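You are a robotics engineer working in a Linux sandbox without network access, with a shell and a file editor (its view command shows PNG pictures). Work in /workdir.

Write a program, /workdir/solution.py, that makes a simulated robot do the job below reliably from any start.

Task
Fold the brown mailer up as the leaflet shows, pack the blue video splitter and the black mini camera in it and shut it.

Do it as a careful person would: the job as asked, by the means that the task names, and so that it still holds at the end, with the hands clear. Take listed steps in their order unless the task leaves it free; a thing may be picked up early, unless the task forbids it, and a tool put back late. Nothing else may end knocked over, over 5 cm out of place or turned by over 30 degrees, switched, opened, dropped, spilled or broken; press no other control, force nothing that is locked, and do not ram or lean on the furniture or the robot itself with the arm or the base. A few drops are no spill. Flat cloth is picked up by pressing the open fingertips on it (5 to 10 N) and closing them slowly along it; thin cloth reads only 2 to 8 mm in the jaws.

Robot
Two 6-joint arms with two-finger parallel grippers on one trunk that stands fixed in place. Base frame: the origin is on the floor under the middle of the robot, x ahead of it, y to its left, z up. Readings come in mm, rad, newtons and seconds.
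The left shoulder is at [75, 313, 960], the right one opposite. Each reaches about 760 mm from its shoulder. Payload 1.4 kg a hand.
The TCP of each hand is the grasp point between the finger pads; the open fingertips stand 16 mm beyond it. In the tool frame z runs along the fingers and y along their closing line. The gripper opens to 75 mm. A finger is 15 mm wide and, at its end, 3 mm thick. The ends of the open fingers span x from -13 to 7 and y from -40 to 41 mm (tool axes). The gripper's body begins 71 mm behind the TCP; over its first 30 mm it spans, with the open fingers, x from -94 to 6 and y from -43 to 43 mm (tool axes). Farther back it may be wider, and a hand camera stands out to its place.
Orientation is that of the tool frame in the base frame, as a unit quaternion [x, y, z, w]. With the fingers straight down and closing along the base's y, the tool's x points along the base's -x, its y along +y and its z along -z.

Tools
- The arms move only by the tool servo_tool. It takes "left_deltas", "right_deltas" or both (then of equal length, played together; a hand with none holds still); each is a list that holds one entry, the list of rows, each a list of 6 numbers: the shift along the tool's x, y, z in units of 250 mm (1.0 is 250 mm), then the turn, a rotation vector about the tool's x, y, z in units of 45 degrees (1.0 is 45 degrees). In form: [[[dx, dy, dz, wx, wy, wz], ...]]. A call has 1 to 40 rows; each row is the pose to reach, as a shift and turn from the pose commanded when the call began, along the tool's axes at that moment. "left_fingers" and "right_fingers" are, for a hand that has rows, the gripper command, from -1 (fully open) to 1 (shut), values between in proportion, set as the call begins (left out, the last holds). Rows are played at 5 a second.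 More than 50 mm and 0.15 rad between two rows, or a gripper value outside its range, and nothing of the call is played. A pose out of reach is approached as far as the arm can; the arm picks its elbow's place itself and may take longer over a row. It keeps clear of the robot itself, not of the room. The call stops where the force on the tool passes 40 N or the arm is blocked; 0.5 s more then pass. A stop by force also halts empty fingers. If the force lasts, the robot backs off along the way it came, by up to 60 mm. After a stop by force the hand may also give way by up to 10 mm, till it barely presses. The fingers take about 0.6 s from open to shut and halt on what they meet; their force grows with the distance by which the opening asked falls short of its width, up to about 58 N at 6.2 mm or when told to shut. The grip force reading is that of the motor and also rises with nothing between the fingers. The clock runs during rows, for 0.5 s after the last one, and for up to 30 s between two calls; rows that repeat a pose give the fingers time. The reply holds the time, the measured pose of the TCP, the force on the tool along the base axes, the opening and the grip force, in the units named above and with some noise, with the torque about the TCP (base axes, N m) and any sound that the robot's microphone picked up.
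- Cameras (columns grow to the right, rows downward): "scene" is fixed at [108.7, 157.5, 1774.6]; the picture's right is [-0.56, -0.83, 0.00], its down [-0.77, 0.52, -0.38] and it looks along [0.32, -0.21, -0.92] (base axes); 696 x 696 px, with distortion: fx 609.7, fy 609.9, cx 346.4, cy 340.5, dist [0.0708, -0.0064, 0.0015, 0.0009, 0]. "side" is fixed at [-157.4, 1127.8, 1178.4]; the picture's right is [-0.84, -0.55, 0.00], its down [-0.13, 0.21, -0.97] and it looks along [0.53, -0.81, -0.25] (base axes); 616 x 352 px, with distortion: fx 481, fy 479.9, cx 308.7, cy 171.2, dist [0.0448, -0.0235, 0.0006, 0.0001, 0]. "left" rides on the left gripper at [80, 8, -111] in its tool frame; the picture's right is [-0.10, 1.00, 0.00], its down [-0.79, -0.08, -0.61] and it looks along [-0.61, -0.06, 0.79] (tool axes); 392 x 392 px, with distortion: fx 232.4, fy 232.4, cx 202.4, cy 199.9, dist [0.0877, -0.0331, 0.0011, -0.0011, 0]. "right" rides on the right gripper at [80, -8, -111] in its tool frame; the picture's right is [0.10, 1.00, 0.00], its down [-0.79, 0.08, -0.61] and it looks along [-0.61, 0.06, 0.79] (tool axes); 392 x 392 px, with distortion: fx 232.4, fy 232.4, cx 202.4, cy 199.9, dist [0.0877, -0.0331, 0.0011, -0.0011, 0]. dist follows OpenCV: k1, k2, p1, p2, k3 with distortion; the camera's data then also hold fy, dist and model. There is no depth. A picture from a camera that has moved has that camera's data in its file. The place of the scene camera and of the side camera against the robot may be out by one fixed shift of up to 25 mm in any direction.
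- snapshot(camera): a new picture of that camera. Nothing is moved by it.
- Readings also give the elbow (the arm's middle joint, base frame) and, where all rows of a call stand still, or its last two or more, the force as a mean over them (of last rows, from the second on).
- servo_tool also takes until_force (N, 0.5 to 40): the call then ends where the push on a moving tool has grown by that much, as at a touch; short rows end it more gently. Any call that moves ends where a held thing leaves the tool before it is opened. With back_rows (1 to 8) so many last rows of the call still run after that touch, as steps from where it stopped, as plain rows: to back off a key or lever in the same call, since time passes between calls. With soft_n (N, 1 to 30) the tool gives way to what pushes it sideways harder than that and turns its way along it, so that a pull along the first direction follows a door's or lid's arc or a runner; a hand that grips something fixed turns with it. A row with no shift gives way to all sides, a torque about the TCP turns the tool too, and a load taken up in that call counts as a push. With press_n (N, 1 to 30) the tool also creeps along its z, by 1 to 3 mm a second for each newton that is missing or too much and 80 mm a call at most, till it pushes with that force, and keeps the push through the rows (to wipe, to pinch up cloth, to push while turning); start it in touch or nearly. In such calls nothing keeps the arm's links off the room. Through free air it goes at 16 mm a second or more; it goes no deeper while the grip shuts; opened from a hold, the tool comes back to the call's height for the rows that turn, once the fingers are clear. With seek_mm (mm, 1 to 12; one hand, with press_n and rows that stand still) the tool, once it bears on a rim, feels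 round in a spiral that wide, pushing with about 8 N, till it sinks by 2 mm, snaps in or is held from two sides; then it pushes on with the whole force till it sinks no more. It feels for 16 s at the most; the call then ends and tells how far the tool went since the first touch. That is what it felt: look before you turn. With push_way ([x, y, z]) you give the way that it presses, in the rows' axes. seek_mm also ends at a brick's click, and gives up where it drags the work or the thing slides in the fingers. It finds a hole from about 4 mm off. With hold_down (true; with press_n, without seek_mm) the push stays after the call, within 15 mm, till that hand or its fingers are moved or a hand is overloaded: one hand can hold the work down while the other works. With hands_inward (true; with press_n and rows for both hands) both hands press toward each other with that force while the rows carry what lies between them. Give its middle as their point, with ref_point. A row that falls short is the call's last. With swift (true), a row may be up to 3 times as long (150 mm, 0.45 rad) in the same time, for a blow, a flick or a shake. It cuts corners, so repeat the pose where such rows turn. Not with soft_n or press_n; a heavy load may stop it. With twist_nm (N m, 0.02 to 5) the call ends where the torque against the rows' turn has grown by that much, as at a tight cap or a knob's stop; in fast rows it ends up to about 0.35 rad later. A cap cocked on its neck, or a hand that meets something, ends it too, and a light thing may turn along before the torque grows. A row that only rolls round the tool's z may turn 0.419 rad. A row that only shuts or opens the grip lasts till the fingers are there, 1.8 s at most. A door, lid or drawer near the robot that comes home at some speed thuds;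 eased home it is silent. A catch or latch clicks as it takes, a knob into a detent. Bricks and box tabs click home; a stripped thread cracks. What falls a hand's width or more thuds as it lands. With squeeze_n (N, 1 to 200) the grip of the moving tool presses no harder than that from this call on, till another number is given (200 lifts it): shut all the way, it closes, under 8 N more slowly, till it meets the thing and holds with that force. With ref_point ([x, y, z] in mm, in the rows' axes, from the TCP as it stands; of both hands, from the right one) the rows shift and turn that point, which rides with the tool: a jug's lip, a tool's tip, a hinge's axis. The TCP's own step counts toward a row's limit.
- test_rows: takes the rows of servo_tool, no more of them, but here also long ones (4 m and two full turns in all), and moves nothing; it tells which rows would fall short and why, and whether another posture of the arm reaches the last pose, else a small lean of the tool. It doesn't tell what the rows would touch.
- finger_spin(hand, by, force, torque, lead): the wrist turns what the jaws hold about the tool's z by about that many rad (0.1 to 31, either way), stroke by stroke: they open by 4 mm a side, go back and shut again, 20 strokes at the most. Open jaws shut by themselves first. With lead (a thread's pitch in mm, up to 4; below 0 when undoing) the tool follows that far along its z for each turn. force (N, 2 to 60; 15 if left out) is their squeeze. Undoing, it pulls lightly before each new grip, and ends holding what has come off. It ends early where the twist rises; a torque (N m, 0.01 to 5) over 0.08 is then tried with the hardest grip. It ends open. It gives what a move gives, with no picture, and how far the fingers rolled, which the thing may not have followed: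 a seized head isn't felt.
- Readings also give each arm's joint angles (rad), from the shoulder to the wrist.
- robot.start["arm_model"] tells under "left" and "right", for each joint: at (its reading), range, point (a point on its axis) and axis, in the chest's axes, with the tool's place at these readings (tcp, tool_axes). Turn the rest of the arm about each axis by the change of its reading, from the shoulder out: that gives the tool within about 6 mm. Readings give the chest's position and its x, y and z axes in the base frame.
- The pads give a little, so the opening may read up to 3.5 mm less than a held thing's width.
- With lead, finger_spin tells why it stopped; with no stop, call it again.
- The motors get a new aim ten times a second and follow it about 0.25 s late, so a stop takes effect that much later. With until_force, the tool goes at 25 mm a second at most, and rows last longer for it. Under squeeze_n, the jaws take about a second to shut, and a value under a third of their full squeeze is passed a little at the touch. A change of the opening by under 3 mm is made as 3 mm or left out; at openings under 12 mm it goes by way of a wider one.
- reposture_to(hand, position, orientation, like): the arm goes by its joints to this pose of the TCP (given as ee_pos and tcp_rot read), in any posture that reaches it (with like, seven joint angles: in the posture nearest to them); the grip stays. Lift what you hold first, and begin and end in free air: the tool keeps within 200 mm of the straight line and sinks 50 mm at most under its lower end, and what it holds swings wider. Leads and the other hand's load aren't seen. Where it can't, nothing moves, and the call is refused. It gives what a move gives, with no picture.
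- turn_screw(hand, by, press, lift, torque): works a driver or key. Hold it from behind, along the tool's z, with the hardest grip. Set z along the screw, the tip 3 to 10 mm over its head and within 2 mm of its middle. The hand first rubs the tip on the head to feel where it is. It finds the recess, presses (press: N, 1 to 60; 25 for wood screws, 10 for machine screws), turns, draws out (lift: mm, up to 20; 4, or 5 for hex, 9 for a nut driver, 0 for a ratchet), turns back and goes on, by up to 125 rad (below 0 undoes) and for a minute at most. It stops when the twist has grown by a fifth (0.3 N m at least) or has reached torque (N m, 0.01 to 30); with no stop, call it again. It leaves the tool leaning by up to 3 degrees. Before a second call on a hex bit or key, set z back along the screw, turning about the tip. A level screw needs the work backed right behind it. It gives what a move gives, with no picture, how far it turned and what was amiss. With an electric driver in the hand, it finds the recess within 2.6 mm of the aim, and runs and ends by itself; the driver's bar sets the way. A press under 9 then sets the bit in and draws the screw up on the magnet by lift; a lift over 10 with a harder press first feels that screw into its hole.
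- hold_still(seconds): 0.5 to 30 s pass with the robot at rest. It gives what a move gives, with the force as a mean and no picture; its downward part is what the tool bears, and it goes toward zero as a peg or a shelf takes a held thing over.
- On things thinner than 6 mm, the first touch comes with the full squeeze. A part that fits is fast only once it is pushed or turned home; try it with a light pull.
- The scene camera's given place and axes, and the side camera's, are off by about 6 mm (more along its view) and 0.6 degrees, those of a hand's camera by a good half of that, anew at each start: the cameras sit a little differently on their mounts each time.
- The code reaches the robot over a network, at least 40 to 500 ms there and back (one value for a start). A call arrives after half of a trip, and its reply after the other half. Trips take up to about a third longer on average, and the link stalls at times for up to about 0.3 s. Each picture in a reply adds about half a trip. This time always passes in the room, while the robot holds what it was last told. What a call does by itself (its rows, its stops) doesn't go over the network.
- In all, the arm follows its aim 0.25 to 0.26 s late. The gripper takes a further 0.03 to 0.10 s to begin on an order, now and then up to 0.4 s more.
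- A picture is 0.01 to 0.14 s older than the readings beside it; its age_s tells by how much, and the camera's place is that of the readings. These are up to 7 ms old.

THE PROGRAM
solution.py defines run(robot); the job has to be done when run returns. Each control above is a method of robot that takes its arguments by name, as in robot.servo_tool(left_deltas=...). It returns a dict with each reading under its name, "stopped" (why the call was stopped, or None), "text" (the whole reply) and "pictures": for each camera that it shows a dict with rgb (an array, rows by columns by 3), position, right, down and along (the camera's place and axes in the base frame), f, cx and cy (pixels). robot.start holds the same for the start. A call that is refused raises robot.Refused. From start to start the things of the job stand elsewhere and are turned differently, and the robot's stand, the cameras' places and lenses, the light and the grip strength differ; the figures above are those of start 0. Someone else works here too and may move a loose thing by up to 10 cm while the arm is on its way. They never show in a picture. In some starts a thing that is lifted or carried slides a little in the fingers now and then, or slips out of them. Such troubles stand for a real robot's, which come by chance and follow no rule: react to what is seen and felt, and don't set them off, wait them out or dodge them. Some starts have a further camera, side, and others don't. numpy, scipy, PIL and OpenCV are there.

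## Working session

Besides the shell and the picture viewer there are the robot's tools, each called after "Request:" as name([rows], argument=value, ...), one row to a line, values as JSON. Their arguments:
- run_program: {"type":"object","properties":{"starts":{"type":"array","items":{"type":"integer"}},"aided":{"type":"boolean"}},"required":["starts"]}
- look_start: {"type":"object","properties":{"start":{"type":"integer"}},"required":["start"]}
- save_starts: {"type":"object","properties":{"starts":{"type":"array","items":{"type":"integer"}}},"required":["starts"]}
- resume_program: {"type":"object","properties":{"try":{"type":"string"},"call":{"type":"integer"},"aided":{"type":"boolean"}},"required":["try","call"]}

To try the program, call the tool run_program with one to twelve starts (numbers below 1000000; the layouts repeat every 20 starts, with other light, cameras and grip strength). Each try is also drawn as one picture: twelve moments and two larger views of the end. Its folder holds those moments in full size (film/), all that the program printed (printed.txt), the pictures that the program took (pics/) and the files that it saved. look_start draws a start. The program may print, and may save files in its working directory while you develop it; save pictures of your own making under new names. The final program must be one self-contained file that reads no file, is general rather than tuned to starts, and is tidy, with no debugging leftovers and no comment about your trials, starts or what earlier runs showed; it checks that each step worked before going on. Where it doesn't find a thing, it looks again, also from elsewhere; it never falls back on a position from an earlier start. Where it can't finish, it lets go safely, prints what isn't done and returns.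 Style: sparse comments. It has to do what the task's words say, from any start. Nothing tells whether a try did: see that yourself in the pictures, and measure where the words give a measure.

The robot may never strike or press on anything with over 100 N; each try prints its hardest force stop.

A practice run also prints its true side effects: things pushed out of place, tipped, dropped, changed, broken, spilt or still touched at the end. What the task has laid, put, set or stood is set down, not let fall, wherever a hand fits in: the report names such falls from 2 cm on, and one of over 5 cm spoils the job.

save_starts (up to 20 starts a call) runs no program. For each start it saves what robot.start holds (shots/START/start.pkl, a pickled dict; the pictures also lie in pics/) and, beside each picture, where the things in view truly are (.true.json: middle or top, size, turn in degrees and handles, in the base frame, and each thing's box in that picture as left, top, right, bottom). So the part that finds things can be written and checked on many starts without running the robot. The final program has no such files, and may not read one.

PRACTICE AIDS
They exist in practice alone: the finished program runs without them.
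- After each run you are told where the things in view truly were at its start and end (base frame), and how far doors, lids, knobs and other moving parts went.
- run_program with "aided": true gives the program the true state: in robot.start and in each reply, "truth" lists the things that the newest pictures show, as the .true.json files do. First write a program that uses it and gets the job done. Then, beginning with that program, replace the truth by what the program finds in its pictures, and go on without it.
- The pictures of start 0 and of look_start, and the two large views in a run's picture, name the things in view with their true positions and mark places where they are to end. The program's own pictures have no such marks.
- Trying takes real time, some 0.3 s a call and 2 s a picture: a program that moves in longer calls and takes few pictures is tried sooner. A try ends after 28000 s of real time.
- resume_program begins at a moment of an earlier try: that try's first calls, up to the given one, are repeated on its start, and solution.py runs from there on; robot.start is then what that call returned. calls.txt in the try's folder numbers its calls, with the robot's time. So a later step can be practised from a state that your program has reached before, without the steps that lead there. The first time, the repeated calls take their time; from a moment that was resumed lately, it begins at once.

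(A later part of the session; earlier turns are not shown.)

```bash
cd /workdir/dev && cat p4_fold.py
```

```text
# ---------------------------------------------------------------- folding

class Folder(Worker):
    def pry(self, h, hinge, way, length, O, force, lift, upto):
        """Lands an open finger beside a flat panel, leans its pad on the edge and raises it by friction."""
        outer = 16 * O[:, 1] * np.sign(O[:, 1] @ way)
        pad = lambda p, f=NONE, *own: (p - outer, O, np.r_[f, np.cross(outer, f)], *own)
        hinge = hinge * (1, 1, 0)
        spot = hinge + way * (length + 6)
        self.go({h: [pad(spot + 35 * Z), pad(spot + 10 * Z, NONE, 15)]}, {h: 32}, rest=1)
        self.check(h)
        self.go({h: [pad(spot + 2 * Z, NONE, 5), pad(spot, -2 * Z, 5)]})
        hinge[2] = (self.tip(h) + outer)[2]
        for k in range(3):
            self.go({h: [pad(hinge + way * (length - 2), -(3 + k) * way - (2 - .5 * k) * Z, 3)]})
            reach = (self.tip(h) + outer - hinge) @ way
            if reach < length:
                break
        row = lambda a, share=1: pad(hinge + spoke(way, a) * (reach - 1), -force * spoke(way, a) + spoke(way, a + 90) * lift * share)
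        start = np.degrees(15 / length)
        self.go({h: [pad(hinge + way * (reach - 1), -force * way - 2 * Z)] * 2 + [row(start * k, k) for k in (.25, .5, .75, 1)]})
        if np.linalg.norm(self.tip(h) + outer - hinge) > reach - 14:
            self.go({h: [row(a) for a in np.linspace(start, upto, 7)[1:]]}, step=10, rest=1)
        end = self.tip(h) + outer
        self.go({h: [pad(end - 4 * Z + 6 * way), pad(end + 20 * way), pad(end + 22 * way + 16 * Z)]}, step=12)

    def lift(self, h, hinge, way, length, O, force, lift, angles, width):
        """Leans a pad on the edge of a panel that stands a little off the table, and raises it further."""
        outer = width / 2 * O[:, 1] * np.sign(O[:, 1] @ way)
        depth = min(length * spoke(way, angles[0])[2] - 3, 16)
        pad = lambda a, gap, f=NONE: (hinge + length * spoke(way, a) - depth * (Z + way * abs(O[2, 1])) + gap * way - outer,
                                      O, np.r_[f, np.cross(outer, f)])
        row = lambda a, share: pad(a, -1, -force * spoke(way, a) + spoke(way, a + 90) * lift * share)
        self.go({h: [(pad(angles[0], 14)[0] + 40 * Z, O), pad(angles[0], 14)]}, {h: width}, step=25)
        self.go({h: [pad(angles[0], 0), row(angles[0], 0)] + [row(a, 1) for a in np.linspace(*angles, 9)[1:]]}, step=10, rest=2)
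        p = self.tip(h)
        self.go({h: [(p + 8 * way - 6 * Z, O), (p + 34 * way - 6 * Z, O), (p + 36 * way + 20 * Z, O)]}, step=15)

    def arc(self, hinge, way, length, angles, O, push, overlap=13):
        """Carries a raised panel round its crease: by its edge while it rises, by its face from there on."""
        def row(a):
            p = length * spoke(way, a) - overlap * Z + 4 * way if a < 90 else (length - overlap) * spoke(way, a) + 4 * spoke(way, a - 90)
            along = max(a + 90, 150)
            return np.maximum(hinge + p, (-999, -999, 6)), O(a), push * spoke(way, along) / np.sin(np.radians(along - a))
        return [row(a) for a in angles]

    def back_ear(self, h):
        s, o, name = SIDE[h], OTHER[h], h + ' back ear'
        hinge, way = vec(105 * s, 82, CARD / 2), s * U
        front = self.lean(h, [(172 * s, 82, 90), (65 * s, 82, 90)], out=10, least=4)
        O = lambda a: stance(h, 0, front, np.interp(a, (90, 150), (15, 5)))
        hold = stance(o, 15, self.lean(o, [(-62 * s, 40, 100)], 15, 14), 14)
        pressing = self.pressing(-62 * s, 40, hold, 18)
        self.unpark(*HANDS)
        holding = np.linalg.norm(self.aim(o)[0] - pressing[-1][0]) < 12
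        self.go({h: self.up(h) + [((150 * s, 82, 90), O(0))], o: pressing[-1:] if holding else self.up(o) * 3 + pressing}, {h: 0, o: 0})
        if self.belief.fold(name) < 14:
            self.pry(h, hinge, way, 54, O(0), 4.5, 1.8, 60)
            self.belief.expect({name: 24}, 10)
        a = self.measure(h, name, 0, 100)
        if a >= 14:
            rows = self.arc(hinge, way, 54, np.linspace(a, 170, 10), O, 2)
            start = rows[0][0] + 16 * way
            self.go({h: [(start + 30 * Z, O(a)), (start, O(a))] + rows + [((65 * s, 82, 7), O(170), -4 * Z)]}, {h: 0}, step=20, rest=4)
            self.go({h: self.arc(hinge, way, 54, (150, 125, 100, 80), O, 0) + [((128 * s, 82, 85), O(0))]}, step=25)
            self.belief.expect({name: 92}, 6)
            return self.measure(h, name, 0, 120) > 76

    def ear_pose(self, h, wall, front):
        """The hand on a back ear, with the back wall at this angle."""
        O = stance(h, 0, front)
        return vec(105 * SIDE[h], 59, 1.5) + 52 * spoke(V, 46 + wall) + 10 * O[:, 2], O

    def ear_lean(self, h, wall, less=60):
        return self.lean(h, [self.ear_pose(h, wall, 0)[0] + Z * z for z in (0, 70)], least=int(max(wall - less, -12)))

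    def find_back(self):
        """A back wall that was let go has sunk."""
        if self.belief.fold('back') > 48:
            self.belief.expect({'back': 38}, 10)
            self.measure('left', 'back', 0, 70)

    def take_ear(self, h):
        lean = self.ear_lean(h, self.belief.fold('back'))
        off = lambda d: (self.ear_pose(h, self.belief.fold('back'), lean)[0] - d * stance(h, 0, lean)[:, 2], stance(h, 0, lean))

        def take():
            self.rise(h)
            self.go({h: self.up(h, 110) + [off(80), off(42)]}, {h: 45}, rest=1)
            self.check(h)
            self.go({h: [off(0)]}, step=20)
            self.pinch(h)
            return True
        self.insist('the back wall was not raised', take, h)
        return lean

    def leave_ear(self, h):
        p, O = self.aim(h)
        if self.arm[h].aim[2][2] < -4:
            self.go({h: [(p, O)]})
        self.go({h: [(p, O)]}, {h: 35}, rest=2)
        self.go({h: [(p - 40 * O[:, 2] + 10 * Z, O), (p - 50 * O[:, 2] + 35 * Z, rx(6) @ O)]})

    def raise_back(self, lean, goal, most):
        """Both hands turn the back wall upright by its ears, stroke by stroke, and carry the mailer to the goal."""
        wall, start = self.belief.fold('back'), self.belief.x[POSE].copy()
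        pose = lambda h, more=0: self.ear_pose(h, wall + more, lean[h] + more)
        while wall < 89:
            gain, ways = min(92 - wall, 58 - max(lean.values())), {h: [] for h in HANDS}
            for k in np.linspace(.125, 1, 8):
                self.belief.x[POSE] = start + (goal - start) * np.clip((k - .25) / .75, 0, 1)
                for h in HANDS:
                    ways[h].append(self.world(*pose(h, gain * min(1, k * 1.15)), -2.5 * Z))
            wall, start, lean = wall + gain, goal, {h: a + gain for h, a in lean.items()}
            self.belief.expect({'back': wall}, 4)
            self.body.move(ways, step=25, rest=2)
            for h in HANDS:
                if wall < 89 or lean[h] > most + 4:
                    self.go({h: [pose(h)]}, {h: 24}, rest=1)
                    lean[h] = self.ear_lean(h, wall, 60 if wall < 89 else wall - most)
                    self.go({h: [pose(h)]})
                    self.pinch(h)
        return lean

    def rock(self, way, edge, beyond, force, angle):
        """Both hands tilt the mailer over an edge of its base, so that the table bends the panel beyond that edge."""
        held, pivot = {h: self.aim(h) for h in HANDS}, edge * way

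        def row(h, a, share):
            R, f = ex(np.cross(Z, way) * np.radians(a)), -force * share * Z
            p = pivot + R @ (held[h][0] - pivot)
            return p - (1.2 * way + abs(way[0]) * V) * a, R @ held[h][1], np.r_[f, np.cross((beyond * way - (p - pivot) * np.abs(way)), f)]
        angles = np.linspace(0, angle, 8)
        self.go({h: [row(h, a, min(a / 12, 1)) for a in angles] for h in HANDS}, rest=6)
        self.go({h: [row(h, a, .5) for a in angles[-2::-1]] for h in HANDS})

    def station(self):
        """Where both hands reach all round the mailer."""
        return vec(400, max(np.interp(self.edge, (-372, -222), (-15, 100)), self.edge + 322), -90)

    def square_up(self):
        self.find_back()
        lean = self.raise_back({h: self.take_ear(h) for h in HANDS}, self.station(), 25)
        self.rock(-V, 59, 38, 3.5, 40)
        self.leave_ear('right')
        self.go({'left': [self.ear_pose('left', 92 - less, lean['left'] - less) for less in (12, 24, 34)]})
        self.belief.expect({'back': 58, 'front': 15}, 4)
        self.see('right', 12, 4) or self.see('scene', 60, 15)
        hold = stance('right', 90, 0, 25)
        self.go({'right': self.up('right', 120) + [((85, 10, 120), hold)] + self.pressing(52, 33, hold, 24)}, {'right': 31})
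        self.leave_ear('left')
        self.belief.expect({'back': 43}, 6)
        return self.measure('left', 'back', 0, 70) > 25

    def front_wall(self):
        h, hinge = 'left', vec(-62, -59, CARD / 2)
        low = stance(h, 90, 14, 5)
        aside = [((-120, -50, 110), stance(h, 60, 6, 15))] if self.aim(h)[0][1] > -40 else []
        self.go({h: self.up(h, 110) + aside + [((-62, -115, 80), low)]}, {h: 40}, rest=1)
        a = self.measure(h, 'front', 0, 90)
        if a < 24:
            self.lift(h, hinge, -V, 68, low, 4.5, 4, (a, 72), 40)
            self.belief.expect({'front': 30}, 10)
            a = self.measure(h, 'front', 0, 60)
        if a > 18:
            O = lambda a: stance(h, 90, np.interp(a, (25, 60, 90, 150), (10, 14, 14, 5)), np.interp(a, (20, 90), (10, 25)))
            rows = self.arc(hinge, -V, 68, np.linspace(a, 170, 12), O, 4.5)
            start = rows[0][0] - 14 * V
            self.go({h: [(start + 30 * Z, O(a)), (start, O(a))] + rows + [((-62, -4, 7), O(170), -8 * Z)]}, {h: 0}, step=20, rest=25)
            self.go({h: self.arc(hinge, -V, 68, (150, 125, 100, 80), O, 0) + [((-72, -85, 105), O(80))]}, step=25)
            self.belief.expect({'front': 92}, 6)
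            return self.measure(h, 'front', 0, 120) > 76

    def pinch_front(self, h):
        O = stance(h, 90, 0, 25)
        grip = lambda z: (vec(72 * SIDE[h], -59, 1.5) + 40 * spoke(-V, self.belief.fold('front')) + z * Z, O)
        self.go({h: self.up(h, 110) + [grip(68), grip(42)]}, {h: 50}, rest=1)
        self.check(h)
        self.go({h: [grip(0)]}, step=25)
        self.pinch(h)
        self.go({h: [(*grip(0), -10 * Z)]})
        return True

    def leave_front(self, h):
        p, O = self.aim(h)
        self.go({h: [(p, O)]})
        self.go({}, {h: 45}, rest=1)
        self.go({h: [(p + 70 * Z, O)]})

    def front_ear(self, h):
        s, name, O = SIDE[h], h + ' front ear', stance(h, 10, 8, 10)
        at = lambda out, back, z=44: ((s * (105 + out), -59 + back, z), O)
        self.rise(h)
        self.go({h: self.up(h, 115) + [at(38, -42, 115), at(38, -42, 80)]}, {h: 0})
        self.check(h)
        path = [at(38, -42), at(38, -15), at(30, 10), at(15, 27), at(0, 32), at(-20, 28), at(-34, 18)]
        self.go({h: path + [(*at(-39, 8), -3 * V)]}, step=20, rest=5)
        self.go({h: path[:3:-1] + [at(16, 32), at(22, 28, 110)]}, step=25)
        self.belief.expect({name: 92}, 6)
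        return self.measure(h, name, 0, 120) > 76

    def front_ears(self):
        for h in HANDS:
            self.insist('the front wall was not held', lambda: self.pinch_front(h), h)
            if h == 'right':
                self.leave_front('left')
            self.insist('a front ear is not folded', lambda: self.front_ear(OTHER[h]), OTHER[h])
        return True

    def hold_back_wall(self):
        self.find_back()
        lean = {'left': self.take_ear('left')}
        if self.arm['right'].width < 10:
            self.leave_front('right')
        lean['right'] = self.take_ear('right')
        self.raise_back(lean, self.station() + (10, 0, 0), 44)
        for h in HANDS:
            self.rock(SIDE[h] * U, 108.5, 30, 2, 38)
            self.belief.expect({h + ' outer': 14}, 4)
        self.go({'right': [(*self.aim('right'), -12 * Z)]})
        self.leave_ear('left')
        return True

    def side_wall(self, h):
        s = SIDE[h]
        way, foot = s * U, vec(108.5 * s, -12, CARD / 2)
        flat = stance(h, 0, 8, 12)
        self.go({h: self.up(h, 120) + [((200 * s, -22, 110), stance(h, 0, 25, 12)), ((215 * s, -22, 100), flat)]}, {h: 60}, rest=1)
        a = self.measure(h, h + ' outer', 0, 60)
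        if a < 20:
            self.lift(h, foot, way, 141, flat, 2.2, 1.2, (a, 68), 60)
            self.belief.expect({h + ' outer': 30}, 6)
            self.belief.expect({h + ' top': 2, h + ' inner': 2}, 4)
            a = self.measure(h, h + ' outer', 0, 60)
        if a < 15:
            return False
        O = lambda a: stance(h, 0, np.interp(a, (20, 50), (30, 47)), np.interp(a, (50, 92), (12, 6)))
        rows = self.arc(foot + 44 * V, way, 141, np.linspace(a, 92, 8), O, 1.2, 17)
        start = rows[0][0] + 14 * way
        self.go({h: [(start + 50 * Z - 20 * V, O(a)), (start + 25 * Z, O(a)), (start, O(a))] + rows}, {h: 0}, step=22)
        inner = lambda u, z, width, f=NONE: (vec((u + width / 2) * s, 34, z), stance(h, 0, 47), f)
        self.go({h: [inner(92, 110, 0, -2 * way), inner(84, 97, 0, -2 * way - Z)]}, step=12)
        self.go({h: [inner(81, 94, 60, -way - 1.5 * Z)]}, {h: 60}, step=12, rest=1)
        self.go({h: [inner(82, 75, 60, -way - 5 * Z), inner(74, 55, 60, -4.5 * Z), inner(70, 38, 60, -3 * Z)]}, step=12)
        self.go({h: [inner(80, 33, 42, -Z)]}, {h: 42}, step=12, rest=1)
        self.lock(h)
        self.go({h: [self.side_pose(h)]}, step=20)
        self.belief.expect({h + name: 90 for name in (' outer', ' top', ' inner', ' front ear', ' back ear')}, 2)
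        return True

    def lock(self, h):
        """Pinches the doubled wall lightly and pushes it down with the gripper's body until both tabs click."""
        at = lambda z, force=0: (vec(105 * SIDE[h], 34, z), stance(h, 0, 50), np.r_[-force * Z, 45 * force * U])
        home = self.body.clicks + 2
        for _ in range(5):
            with suppress(Upset):
                self.go({h: [at(32)]}, {h: 0}, step=8, rest=3)
                self.go({}, {h: 0}, rest=1, squeeze_n=6)
                for rows in ([at(26, 12), at(21, 19)], [at(19, 26)]):
                    self.go({h: rows}, step=3, rest=3)
            self.go({h: [(self.tip(h) + 4 * Z, at(0)[1])]})
            self.go({h: [at(33)]}, {h: 30}, squeeze_n=200, rest=1)
            if self.body.clicks >= home:
                return
        raise Failed(f'lock the {h} wall')

    def side_pose(self, h, up=0):
        return vec(105 * SIDE[h], -8 - .3 * up, 50 + up), stance(h, 0, 42)

    def side_walls(self):
        self.insist('the left wall is not locked', lambda: self.side_wall('left'), 'left', tries=3)
        self.pinch('left', 5)
        self.go({'left': [(*self.side_pose('left'), -10 * Z)]})
        self.leave_ear('right')
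        self.insist('the right wall is not locked', lambda: self.side_wall('right'), 'right', tries=3)
        self.go({'left': [self.side_pose('left')]})
        self.go({}, {'left': 30}, rest=1)
        self.go({h: [self.side_pose(h, 65)] for h in HANDS})
        self.belief.expect({'back': 90, 'front': 90}, 1)
        self.folded = True
        self.park(*HANDS)
        return True
```

```bash
cd /workdir/dev && cat p5_pack.py; cat dbg.py m8.py; cat rm.py
```

```text
# ---------------------------------------------------------------- packing

Thing = namedtuple('Thing', 'name hand size berth pitch spots')
SPLITTER = Thing('the video splitter', 'right', (83, 44, 20), 26, 35, ((228, 170), (245, 180), (260, 195), (250, 220)))
CAMERA = Thing('the mini camera', 'left', (40, 40, 16), -61, 20, ((-222, 125), (-228, 150), (-245, 130), (-245, 175)))
CUBE = np.array(np.meshgrid(*[(-.5, .5)] * 3)).reshape(3, -1).T


def blobs(view, seeds):
    """Each seed grown to where its colour is halfway to that of its surroundings: hull, colour, and its contrast."""
    square = lambda n: np.ones((n, n), np.uint8)
    seeds = cv2.morphologyEx(cv2.morphologyEx(seeds.astype(np.uint8), cv2.MORPH_CLOSE, square(3)), cv2.MORPH_OPEN, square(3))
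    count, label, stats, _ = cv2.connectedComponentsWithStats(seeds)
    for k in range(1, count):
        if 60 < stats[k, 4] < 20000:
            seed = (label == k).astype(np.uint8)
            near = cv2.dilate(seed, square(9))
            colour, around = np.median(view.rgb[seed > 0], 0), np.median(view.rgb[cv2.dilate(near, square(7)) > near], 0)
            share = (view.rgb - around) @ (colour - around) / (np.sum((colour - around) ** 2) + 1)
            shadow = view.warm > np.log((np.r_[colour[0], around[0]] + 8) / (np.r_[colour[2], around[2]] + 8)).max() + .12
            grown = cv2.morphologyEx(((share > .5) & ~shadow).astype(np.uint8) * near, cv2.MORPH_OPEN, square(3)) | seed
            contour = max(cv2.findContours(grown, cv2.RETR_EXTERNAL, cv2.CHAIN_APPROX_NONE)[0], key=cv2.contourArea)
            hull = cv2.convexHull(contour).astype(np.float32)
            if cv2.contourArea(contour) > .6 * cv2.contourArea(hull):
                yield hull + .6 * np.sign(hull - hull.mean(0)), colour, around.mean() / (colour.mean() + 1)


def find(view, eye, axes, thing, floor):
    """Fit, place and turn of each blob that could be the thing."""
    size, z = np.array(thing.size), floor + thing.size[2] / 2
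    top = view.rgb.max(2)
    if thing is SPLITTER:
        seeds = [view.warm < level for level in (-.55, -.3, -.05)]
    else:
        seeds = [(top < level * np.percentile(top, 85)) & (view.warm < .5) for level in (.25, .29, .34, .4, .48, .56)]
    outline = lambda x: cv2.convexHull(view.project(CUBE * size @ rz(x[2]).T + (x[0], x[1], z), eye, axes).astype(np.float32))
    for hull, colour, contrast in (blob for seed in seeds for blob in blobs(view, seed)):
        area, moments = cv2.contourArea(hull), cv2.moments(hull)
        x, y, _ = view.ground(vec(moments['m10'], moments['m01']) / moments['m00'], z, eye, axes)
        if not (265 < x < 780 and abs(y) < 520 and .45 < area / cv2.contourArea(outline((x, y, 0))) < 1.7):
            continue
        blue = colour[2] > 1.3 * colour[0] + 4
        if blue != (thing is SPLITTER) or not blue and contrast < 1.6:
            continue

        def misfit(pose):
            shape = outline(pose)
            both = min(cv2.intersectConvexConvex(shape, hull)[0], area, cv2.contourArea(shape))
            return 1 - both / (area + cv2.contourArea(shape) - both)
        guess = min((vec(x, y, a) for a in range(0, 180, 10)), key=misfit)
        fit = minimize(misfit, guess, method='Nelder-Mead',
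                       options={'initial_simplex': guess + np.eye(4, 3) * 4, 'xatol': .2, 'fatol': .002})
        yield 1 - fit.fun, fit.x


def grasp(azimuth, pitch=0, roll=0):
    """Hand orientation with its camera toward this azimuth, leaning that way by pitch and sideways by roll."""
    return rz(azimuth + 180) @ rx(roll) @ ry(-pitch) @ DOWN


HAND = vec((7, 40, -25, 3), (7, -40, -25, 3), (-42, 44, -45, 3), (-42, -44, -45, 3), (0, 44, -95, 8), (0, -44, -95, 8),
           (-88, 44, -95, 8), (-88, -44, -95, 8), (50, 0, -135, 12), (97, 0, -135, 22))
OPEN_BOX = vec(((-110, -61, 0), (110, 61, 72)), ((-158, 52, 70), (158, 68, 185)), ((-95, 52, 185), (95, 68, 247)))


def distance(points, boxes):
    return np.linalg.norm(np.maximum(0, np.maximum(boxes[:, :1] - points, points - boxes[:, 1:])), axis=2).min(0)


class Packer(Folder):
    folded = False

    def room(self, h, tip, R):
        """Least distance of the arm from the furniture and the mailer, or its shortfall in reach, in mm."""
        q, margin = ik(h, tip, R)
        (_, _, elbow, knuckle, wrist, _), axes = fk(h, q)[2:]
        points = np.r_[tip + HAND[:, :3] @ R.T, [wrist, wrist + 62 * SIGN[h] * axes[4]], np.linspace(knuckle, elbow, 6)]
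        solid = vec(((-300, -900, 0), (163, 900, 855)), ((325, -2000, 0), (900, self.edge - 12, 962)), ((0, -900, 0), (900, 900, 725)))
        gap = distance(points, solid)
        if self.folded:
            gap = np.minimum(gap, distance(self.local(points), OPEN_BOX))
        q = q - self.arm[h].offset
        joints = min(200 * np.r_[q - LOW, HIGH - q].min() - 10, 100 * (q[2] - .55) + 200 * min(margin, 0))
        return min((gap - np.r_[HAND[:, 3], 35, 38, [42] * 6]).min(), joints)

    def route(self, h, tip, R, jaws=None):
        """Takes a hand to this pose, straight or by way of a point beside the mailer."""
        self.unpark(h)
        start, s = self.arm[h].aim[:2], SIDE[h]

        def least(way):
            return min(self.room(h, *between(a, b, k)) for a, b in zip([start] + way, way) for k in np.linspace(.08, 1, 12))
        ways = [[(tip, R)]] + [[self.world((u * s, v, z), stance(h, yaw, 10))[:2], (tip, R)]
                               for z in (125, 270) for u, v in ((235, -10), (245, 60), (200, -30)) for yaw in (40, 0, 80)]
        enough = min(self.room(h, tip, R) - 3, 12)
        way = next((way for way in ways if least(way) > enough), None) or max(ways, key=least)
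        self.body.move({h: [(*pose, NONE) for pose in way]}, jaws and {h: jaws}, rest=1)
        self.arm[h].anchor()

    def park(self, *hands):
        for h in hands:
            if np.linalg.norm(self.arm[h].tip - PARK[h]) > 30:
                if self.aim(h)[0][2] < 95:
                    self.go({h: [(self.aim(h)[0] - 45 * self.aim(h)[1][:, 2] + 20 * Z, self.aim(h)[1])]})
                self.route(h, READY[h], DOWN, 75)
                self.body.move({h: [(PARK[h], DOWN, NONE)]}, rest=1)

    def spot(self, name, thing, boxed=False):
        """Where a new picture shows the thing, on the table or in the mailer; None if it does not."""
        view = View(self.body.look(name))
        q = self.arm[name].q if name in HANDS else None
        found = find(view, *self.belief.camera(view, name, q, self.belief.x), thing, TABLE + CARD * boxed)
        inside = lambda place: (np.abs(self.local(vec(*place[:2], TABLE))[:2]) < (95, 55)).all()
        found = [(fit, place) for fit, place in found if (fit > .6 and inside(place) if boxed else fit > .78)]
        return max(found, key=lambda f: f[0])[1] if found else None

    def locate(self, thing):
        h = thing.hand
        self.park(*HANDS)
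        place = self.spot('scene', thing)
        for u, v, z, front in ((220, 60, 270, 20), (215, -50, 220, 5), (230, -130, 200, 0), (120, -60, 270, 10)):
            if place is None:
                self.route(h, *self.world((u * SIDE[h], v, z), stance(h, 0, front))[:2], 75)
                place = self.spot(h, thing)
        if place is None:
            raise Failed('find ' + thing.name)
        return place

    def grip_pose(self, place, R, jaws):
        z = 1.5 + jaws / 2 * abs(R[2, 1]) + 7 * abs(R[2, 0])
        return vec(place[0], place[1], TABLE + z) + (7 * R[:, 2] + 3 * R[:, 0]) * (1, 1, 0)

    def choose_grip(self, thing, place, least=5):
        """The squarest, most upright grasp that has room: that room, azimuth, pitch, roll and jaw width."""
        h, best = thing.hand, (np.inf,)
        for skew, pitch, roll in product((0, 14, -14, 28, -28), range(least, 46, 5), (0, 6, -6, 12, -12, 18, -18)):
            cost, jaws = pitch + 2.5 * abs(roll) + 1.5 * abs(skew), 64 if roll and abs(skew) < 20 else 75
            if cost < best[0] and (thing is SPLITTER or not roll):
                for azimuth in place[2] + skew + np.arange(0, 360, 180 if thing is SPLITTER else 90):
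                    R = grasp(azimuth, pitch, roll)
                    room = min(self.room(h, self.grip_pose(place, R, jaws) - back * R[:, 2], R) for back in (0, 65))
                    best = min(best, (cost + 4 * max(16 - room, 0), room, azimuth, pitch, roll, jaws))
        return best[1:]

    def pick(self, thing, place, least=5):
        """Takes the thing from the table, and notes where it sits in the hand."""
        h, period = thing.hand, 180 if thing is SPLITTER else 90
        for _ in range(4):
            room, azimuth, pitch, roll, jaws = self.choose_grip(thing, place, least)
            if room < -12:
                raise Failed('reach ' + thing.name)
            R = grasp(azimuth, pitch, roll)
            self.route(h, self.grip_pose(place, R, jaws) - 65 * R[:, 2], R, jaws)
            seen = self.spot(h, thing)
            if seen is None:
                return False
            turn, place, off = (seen[2] - place[2] + period / 2) % period - period / 2, seen, np.linalg.norm((seen - place)[:2])
            if off < 25 and abs(turn) < 12:
                break
        R = grasp(azimuth + turn, pitch, roll)
        tip = self.grip_pose(place, R, jaws)
        self.body.move({h: [(tip - 35 * R[:, 2], R, NONE, 15), (tip - 6 * R[:, 2], R, NONE, 10), (tip, R, -Z, 4)]}, rest=2)
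        self.go({}, {h: 0}, rest=3)
        self.pitch, self.held = pitch, self.arm[h].R.T @ (vec(place[0], place[1], TABLE) - self.arm[h].tip) * (1, 0, 1)
        gripped = self.holds(h) and abs(self.arm[h].width - thing.size[1]) < 7
        if not gripped:
            self.go({}, {h: 75}, rest=2)
        self.body.move({h: [(tip + 8 * Z - 12 * R[:, 2], R, NONE, 10), (tip - 65 * R[:, 2], R, NONE)]}, step=25)
        return self.holds(h)

    def put(self, h, foot, O, clear):
        """Sets the held thing down with its foot at this place of the mailer's frame; False if it was lost on the way."""
        tip = foot - O @ self.held + 22 * abs(O[2, 1]) * Z
        above = lambda z: (tip + z * (Z - 1.3 * abs(O[2, 1]) * V), O)
        self.route(h, *self.world(*above(clear))[:2])
        if self.holds(h) and foot[2]:
            self.check(h)
            self.go({h: [above(clear - 8)]})
        if self.holds(h):
            self.go({h: [above(16), (*above(2), NONE, 6), (tip, O, -3 * Z)]}, step=16, rest=2)
        placed = self.holds(h)
        if placed:
            self.go({h: [above(3)]}, {h: self.arm[h].width + 11}, rest=3)
        self.go({h: [(*above(max(30, self.aim(h)[0][2] - tip[2])), NONE, 12), above(clear + 11)]}, step=25, rest=1)
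        return placed

    def set_aside(self, h, spot, turn):
        turn = self.belief.frame()[1].T @ rz(turn)
        return self.put(h, self.local(vec(*spot[:2], TABLE)), turn @ stance(h, 25) @ ry(-self.pitch), 45)

    def clear_way(self, thing):
        """Moves a thing to where the blank neither sweeps over it nor, once folded, hides it."""
        h, goal, long = thing.hand, self.station(), thing is SPLITTER
        low = np.abs(PLACE[:, 1]) < 128
        swept = np.concatenate([PLACE[low | (k == 0), :2] @ rz(a)[:2, :2].T + (x, y)
                                for k, (x, y, a) in enumerate(np.linspace(self.belief.x[POSE], goal + (10, 0, 0), 6))])
        free = lambda p: min(np.linalg.norm(swept - (p + rz(p[2]) @ (d * long, 0, 0))[:2], axis=1).min() for d in (-36, 0, 36))
        spots = [vec(goal[0] + v, goal[1] - u, 25 * SIDE[h]) for u, v in thing.spots]
        spot = next((p for p in spots if free(p) > 48), max(spots, key=free))
        if not self.holds(h):
            place = self.locate(thing)
            if free(spot) < 32 or free(place) > min(36, free(spot) - 10) and (long or np.linalg.norm((place - spot)[:2]) < 70):
                return True
            _, _, pitch, roll, _ = self.choose_grip(thing, spot)
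            if not self.pick(thing, place, min(pitch + abs(roll), 40)):
                return False
        self.set_aside(h, spot, goal[2])
        return False

    def pack(self, thing):
        h = thing.hand
        if not self.holds(h):
            self.park(*HANDS)
            if self.spot('scene', thing, True) is not None:
                return True
            if not self.pick(thing, self.locate(thing)):
                return False
        if self.pitch > thing.pitch:
            self.set_aside(h, self.world((215 * SIDE[h], 0, 0), DOWN)[0], self.belief.x[2])
            return False
        self.put(h, vec(thing.berth, 18, CARD), rx(22) @ stance(h, 90, 0, self.pitch), 104)
        done = self.spot(h, thing, True) is not None
        self.park(h)
        return done
import os,time,pickle,sys
np.set_printoptions(precision=0, suppress=True, linewidth=200)
def log(*a):
    with open('log.txt','a') as f: print(*a,file=f)
def startno():
    import re
    return int(re.search(r'start(\d+)',os.getcwd()).group(1))
def variant(): return startno()//20
REC=[]; T0=time.time(); JOB=[]; CALLS=[0]
def things(r):
    t=r.get('truth',[]); return t['things'] if isinstance(t,dict) else t
def angles(r):
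    return ' '.join(sorted(f"{''.join(w[0] for w in t['name'].split()[2:])}={t['now']:.0f}" for t in things(r) if 'mailer' in t['name'] and 'now' in t and (abs(t['now'])>2.5 or t['name'].endswith(' lid'))))+' '+' '.join(f"@{t['centre'][0]:.0f},{t['centre'][1]:.0f},{t['yaw']:.0f}"+(f" tilt {t['tilt']}" if t.get('tilt') else '') for t in things(r) if t['name']=='brown mailer')
def v3(a): return ','.join('%.0f'%x for x in a)
class Spy:
    def __init__(s,r): s.r=r; s.start=r.start; s.Refused=r.Refused
    def __getattr__(s,n):
        f=getattr(s.r,n)
        def g(**k):
            r=f(**k); CALLS[0]+=1
            REC.append(dict(n=CALLS[0],call=n,args={a:b for a,b in k.items() if 'deltas' not in a},r={a:b for a,b in r.items() if a!='pictures'},wall=time.time()-T0,
                 frame=JOB[0].belief.frame() if JOB else None,belief=(JOB[0].belief.x.copy(),JOB[0].belief.P.copy(),dict(JOB[0].belief.mount)) if JOB and n=='snapshot' else None))
            if r.get('text'):
                extra=[l for l in r['text'].split('\n') if l and not l.startswith(('left_','right_','chest','time_s','left joints','right joints','stops so far','picture'))]
                if extra and n!='snapshot': log('   TEXT',[e[:150] for e in extra])
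            return r
        return g
def where():
    f=sys._getframe(2)
    while f.f_code.co_name in('go','move','_m','wait','_w','<lambda>','<dictcomp>','pinch'): f=f.f_back
    return f.f_code.co_name[:10]+':'+str(f.f_lineno-f.f_code.co_firstlineno)
def line(b,hands):
    J=JOB[0]; o=[]
    for h in hands:
        A=b.arm[h]; T=J.belief.frame()[1]; o.append(f"{h[0].upper()} {v3(J.tip(h))} e{v3(T.T@(A.tip-A.aim[0]))} F{v3(T.T@A.force)} w{A.width:.0f}/{b.reply[h+'_grasp_force']:.0f}")
    return f"#{CALLS[0]} {b.reply['time_s']:.0f}s "+' | '.join(o)+' '+angles(b.reply)
_move=Body.move
def _m(self,ways,jaws=None,*a,**k):
    try: _move(self,ways,jaws,*a,**k)
    finally: log(where(),line(self,[h for h in HANDS if h in ways or h in (jaws or {})]))
Body.move=_m
_wait=Body.wait
def _w(self,s):
    _wait(self,s); log('wait',line(self,[]))
Body.wait=_w
def mark(job,name):
    st=dict(calls=CALLS[0],job={k:v for k,v in job.__dict__.items() if k not in('body','arm','last','belief','staged')},belief=dict(job.belief.__dict__),arms={h:dict(a.__dict__) for h,a in job.arm.items()})
    pickle.dump(st,open(f'state_{name}.pkl','wb')); pickle.dump(REC,open('log.pkl','wb'))
    log('==',name,'call',CALLS[0],'wall %.0f'%(time.time()-T0))
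def restore(job,path):
    st=pickle.load(open(path,'rb')); CALLS[0]=st['calls']; job.__dict__.update(st['job']); job.belief.__dict__.update(st['belief'])
    for h,a in st['arms'].items(): job.arm[h].__dict__.update(a)
def short(n): return ''.join(w[0] for w in n.split())
TRUE={'front wall':'front','back wall':'back','tuck flap':'flap','lid':'lid'}
for _h in HANDS: TRUE.update({_h+' front ear':_h+' front ear',_h+' back ear':_h+' back ear',_h+' lid wing':_h+' wing',_h+' outer wall':_h+' outer',_h+' wall top':_h+' top',_h+' inner wall':_h+' inner'})
def true_folds(r): return {TRUE[t['name'][13:]]:t['now'] for t in things(r) if t['name'][13:] in TRUE and 'mailer' in t['name'] and 'now' in t}
KNOWN={}
def ang(j,key): return true_folds(j.body.reply).get(key,float('nan'))
CHEAT=[False]
_see=Worker.see
def _s(self,name,*a,**k):
    if 'dry' in os.getcwd(): return True
    if CHEAT[0]: self.belief.expect(true_folds(self.body.reply),1.5)
    x0=self.belief.x.copy(); ok=_see(self,name,*a,**k); view,name,q,fit=self.last; x=self.belief.x
    log('  see',name,'OK' if ok else 'BAD',len(fit[2]),len(fit[3]),'pose %.1f,%.1f,%.1f'%tuple(x[:3]),'moved %.1f,%.1f,%.1f'%tuple((x-x0)[:3]),' '.join('%s=%.0f'%(short(n),f) for n,f in zip(NAMES,x[FOLDS]) if abs(f)>2.5))
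    im=np.clip(view.rgb,0,255).astype(np.uint8); e=view.edges(fit[0][FOLDS],*self.belief.relative(view,name,q,fit[0])); F=set(fit[2]); O=set(fit[3])
    for i,p in zip(e.number,e.pixels): cv2.circle(im,tuple(np.round(p).astype(int)),1,(0,255,0) if i in F else (255,0,0) if i in O else (0,0,255),-1)
    cv2.imwrite(f'fit{CALLS[0]:03d}_{name}.png',im[...,::-1])
    return ok
Worker.see=_s
_meas=Worker.measure
def _me(self,name,panel,*a):
    if 'dry' in os.getcwd(): self.lead=9; return self.belief.fold(panel)
    c=CHEAT[0]; CHEAT[0]=False; r=_meas(self,name,panel,*a); CHEAT[0]=c; t=ang(self,panel)
    log('  MEASURE',name,panel,'%.0f true %.0f lead %.1f'%(r,t,self.lead))
    if c and t==t: self.belief.expect({panel:t},1.5); return t
    return r
Worker.measure=_me
_bo=Worker.back_off
def _b(self,*h): log('  UPSET',h); _bo(self,*h)
Worker.back_off=_b
CHEAT[0]=False
SHY={0:578,1:478,2:578,3:528,4:528,5:528,6:478,7:528,8:528,9:428,10:578,11:428,12:578,13:428,14:578,15:528,16:528,17:528,18:478,19:528}
DRY='dry' in os.getcwd()
_spot=Packer.spot; _find=find; SC=[]
def find(*a):
    SC[:]=list(_find(*a)); return list(SC)
def _sp(self,name,thing,boxed=False):
    x=None if DRY else _spot(self,name,thing,boxed)
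    t=[t for t in things(self.body.robot.start if DRY else REC[-1]['r']) if t['name'].endswith(thing.name[4:])]
    if DRY:
        x=self.__dict__.setdefault('staged',{}).setdefault(thing.name,vec(*t[0]['centre'][:2],t[0]['yaw']))
        return None if boxed and abs(self.local(np.r_[x[:2],740])[0])>95 else x
    log('  SPOT',name,thing.name,'boxed'*boxed,None if x is None else v3(x),' '.join('%.2f'%s for s in sorted((c[0] for c in SC),reverse=True)[:4]),'true',[(v3(t['centre']),t['yaw'],t['tilt']) for t in t],'local',None if x is None else v3(self.local(np.r_[x[:2],740])))
    return x
Packer.spot=_sp
_cg=Packer.choose_grip
def _c(self,thing,place,*a):
    g=_cg(self,thing,place,*a); log('  GRIP room,az,pitch,roll,jaws',v3(g))
    if DRY: print('   grip',thing.name,v3(place),'->',v3(g))
    return g
Packer.choose_grip=_c
if DRY:
    Worker.holds=lambda s,h:s.__dict__.get('has')==h
    _pk=Packer.pick
    def _p(s,thing,*a):
        s.has=thing.hand; s.thing=thing.name; return _pk(s,thing,*a)
    Packer.pick=_p
    _put=Packer.put
    def _pt(s,h,foot,O,c):
        R=s.belief.frame()[1]@O; s.staged[s.thing]=np.r_[s.world(foot,DOWN)[0][:2],np.degrees(np.arctan2(R[1,1],R[0,1]))+90]; r=_put(s,h,foot,O,c); s.has=None; return r
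    Packer.put=_pt
    Worker.pinch=lambda s,h,least=1:s.go({},{h:0},rest=3)
    View.table_end=lambda *a:SHY[startno()%20]-800
    _mv=Body.move
    def _mm(s,w,j=None,**k):
        _mv(s,w,j,**k); s.clicks+=any(-26.5<a.aim[2][2]<-25.5 for a in s.arm.values())*2
        for h,a in s.arm.items():
            if JOB[0].__dict__.get('has')==h: a.width=42
    Body.move=_mm
STAGES='survey clearC clearS earR earL square front fears hold sides splitter camera wings flap tuckw shut'.split()
_steps=Job.steps
def _st(job):
    def wrap(name,f):
        def g():
            if name not in job.marked: job.marked.append(name); mark(job,name)
            else: log('  AGAIN',name)
            r=f()
            if name=='survey': log('  EDGE',job.edge,SHY[startno()%20]-786)
            return r
        return g
    job.marked=[]; out=[(w,wrap(n,f),*r) for n,(w,f,*r) in zip(STAGES,_steps(job))]
    return out[STAGES.index(RESUME[1]) if RESUME and not DRY else 0:STAGES.index(UNTIL)+1]
Job.steps=_st
_lg=Job.let_go
def _l(job): log('FAILED'); mark(job,'fail'); _lg(job)
Job.let_go=_l
RESUME=None
UNTIL='shut'
_ff=Closer.felt_flap
def _f(s):
    r=118 if DRY else _ff(s); log('  felt %.0f'%r); return r
Closer.felt_flap=_f
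if DRY:
    _tf=Closer.tuck_flap
    def _t(s): _tf(s); s.dry_lid=89
    Closer.tuck_flap=_t
    _la=Closer.lid_state
    def _l2(s): _la(s); s.belief.expect({'lid':getattr(s,'dry_lid',40)}); return s.belief.fold('lid'),50
    Closer.lid_state=_l2
def run(robot):
    job=Job(Spy(robot)); JOB.append(job)
    if RESUME and not DRY: restore(job,f'/workdir/runs/{RESUME[0]}_start{startno()}/state_{RESUME[1]}.pkl')
    with suppress(OSError): exec(open('/workdir/dev/tweak.py').read(),globals())
    try: job.work()
    finally: mark(job,'end')
exec(''.join(open('/workdir/dev/'+f).read() for f in 'p0_head.py p1_arm.py p2_eye.py p3_base.py p4_fold.py p5_pack.py p6_lid.py'.split()))
np.set_printoptions(precision=2,suppress=True,linewidth=200)
J=Closer.__new__(Closer); J.belief=Belief()
def worst(h,p,O,X=(375,400,425),Y=(-15,45,105),A=(-97,-90,-83)):
    o=[]
    for x in X:
        w=(9,)
        for y,a in product(Y,A):
            J.belief.x[POSE]=x,y,a; q,m=ik(h,*J.world(p,O)[:2]); k=np.minimum(q-LOW,HIGH-q).argmin(); w=min(w,(m,k+1,y,a))
        o.append('%5.2f j%d y%d a%d'%w)
    return ' | '.join(o)
if __name__=='__main__':
    for lean in (0,12,20,28):
        for out in (40,30):
            for back in (0,65):
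                O=rx(lean)@stance('left',90,0,out); p=HINGE+LID*Z+(-52,0,33)
                print(lean,out,back,worst('left',p-back*O[:,2],O))
    for a in ((0,20),(-4,40),(-12,60),(-20,80),(-28,100),(-33,113),(0,54,60)): print(a,worst('left',*J.flap_pose(*a)[:2]))
```

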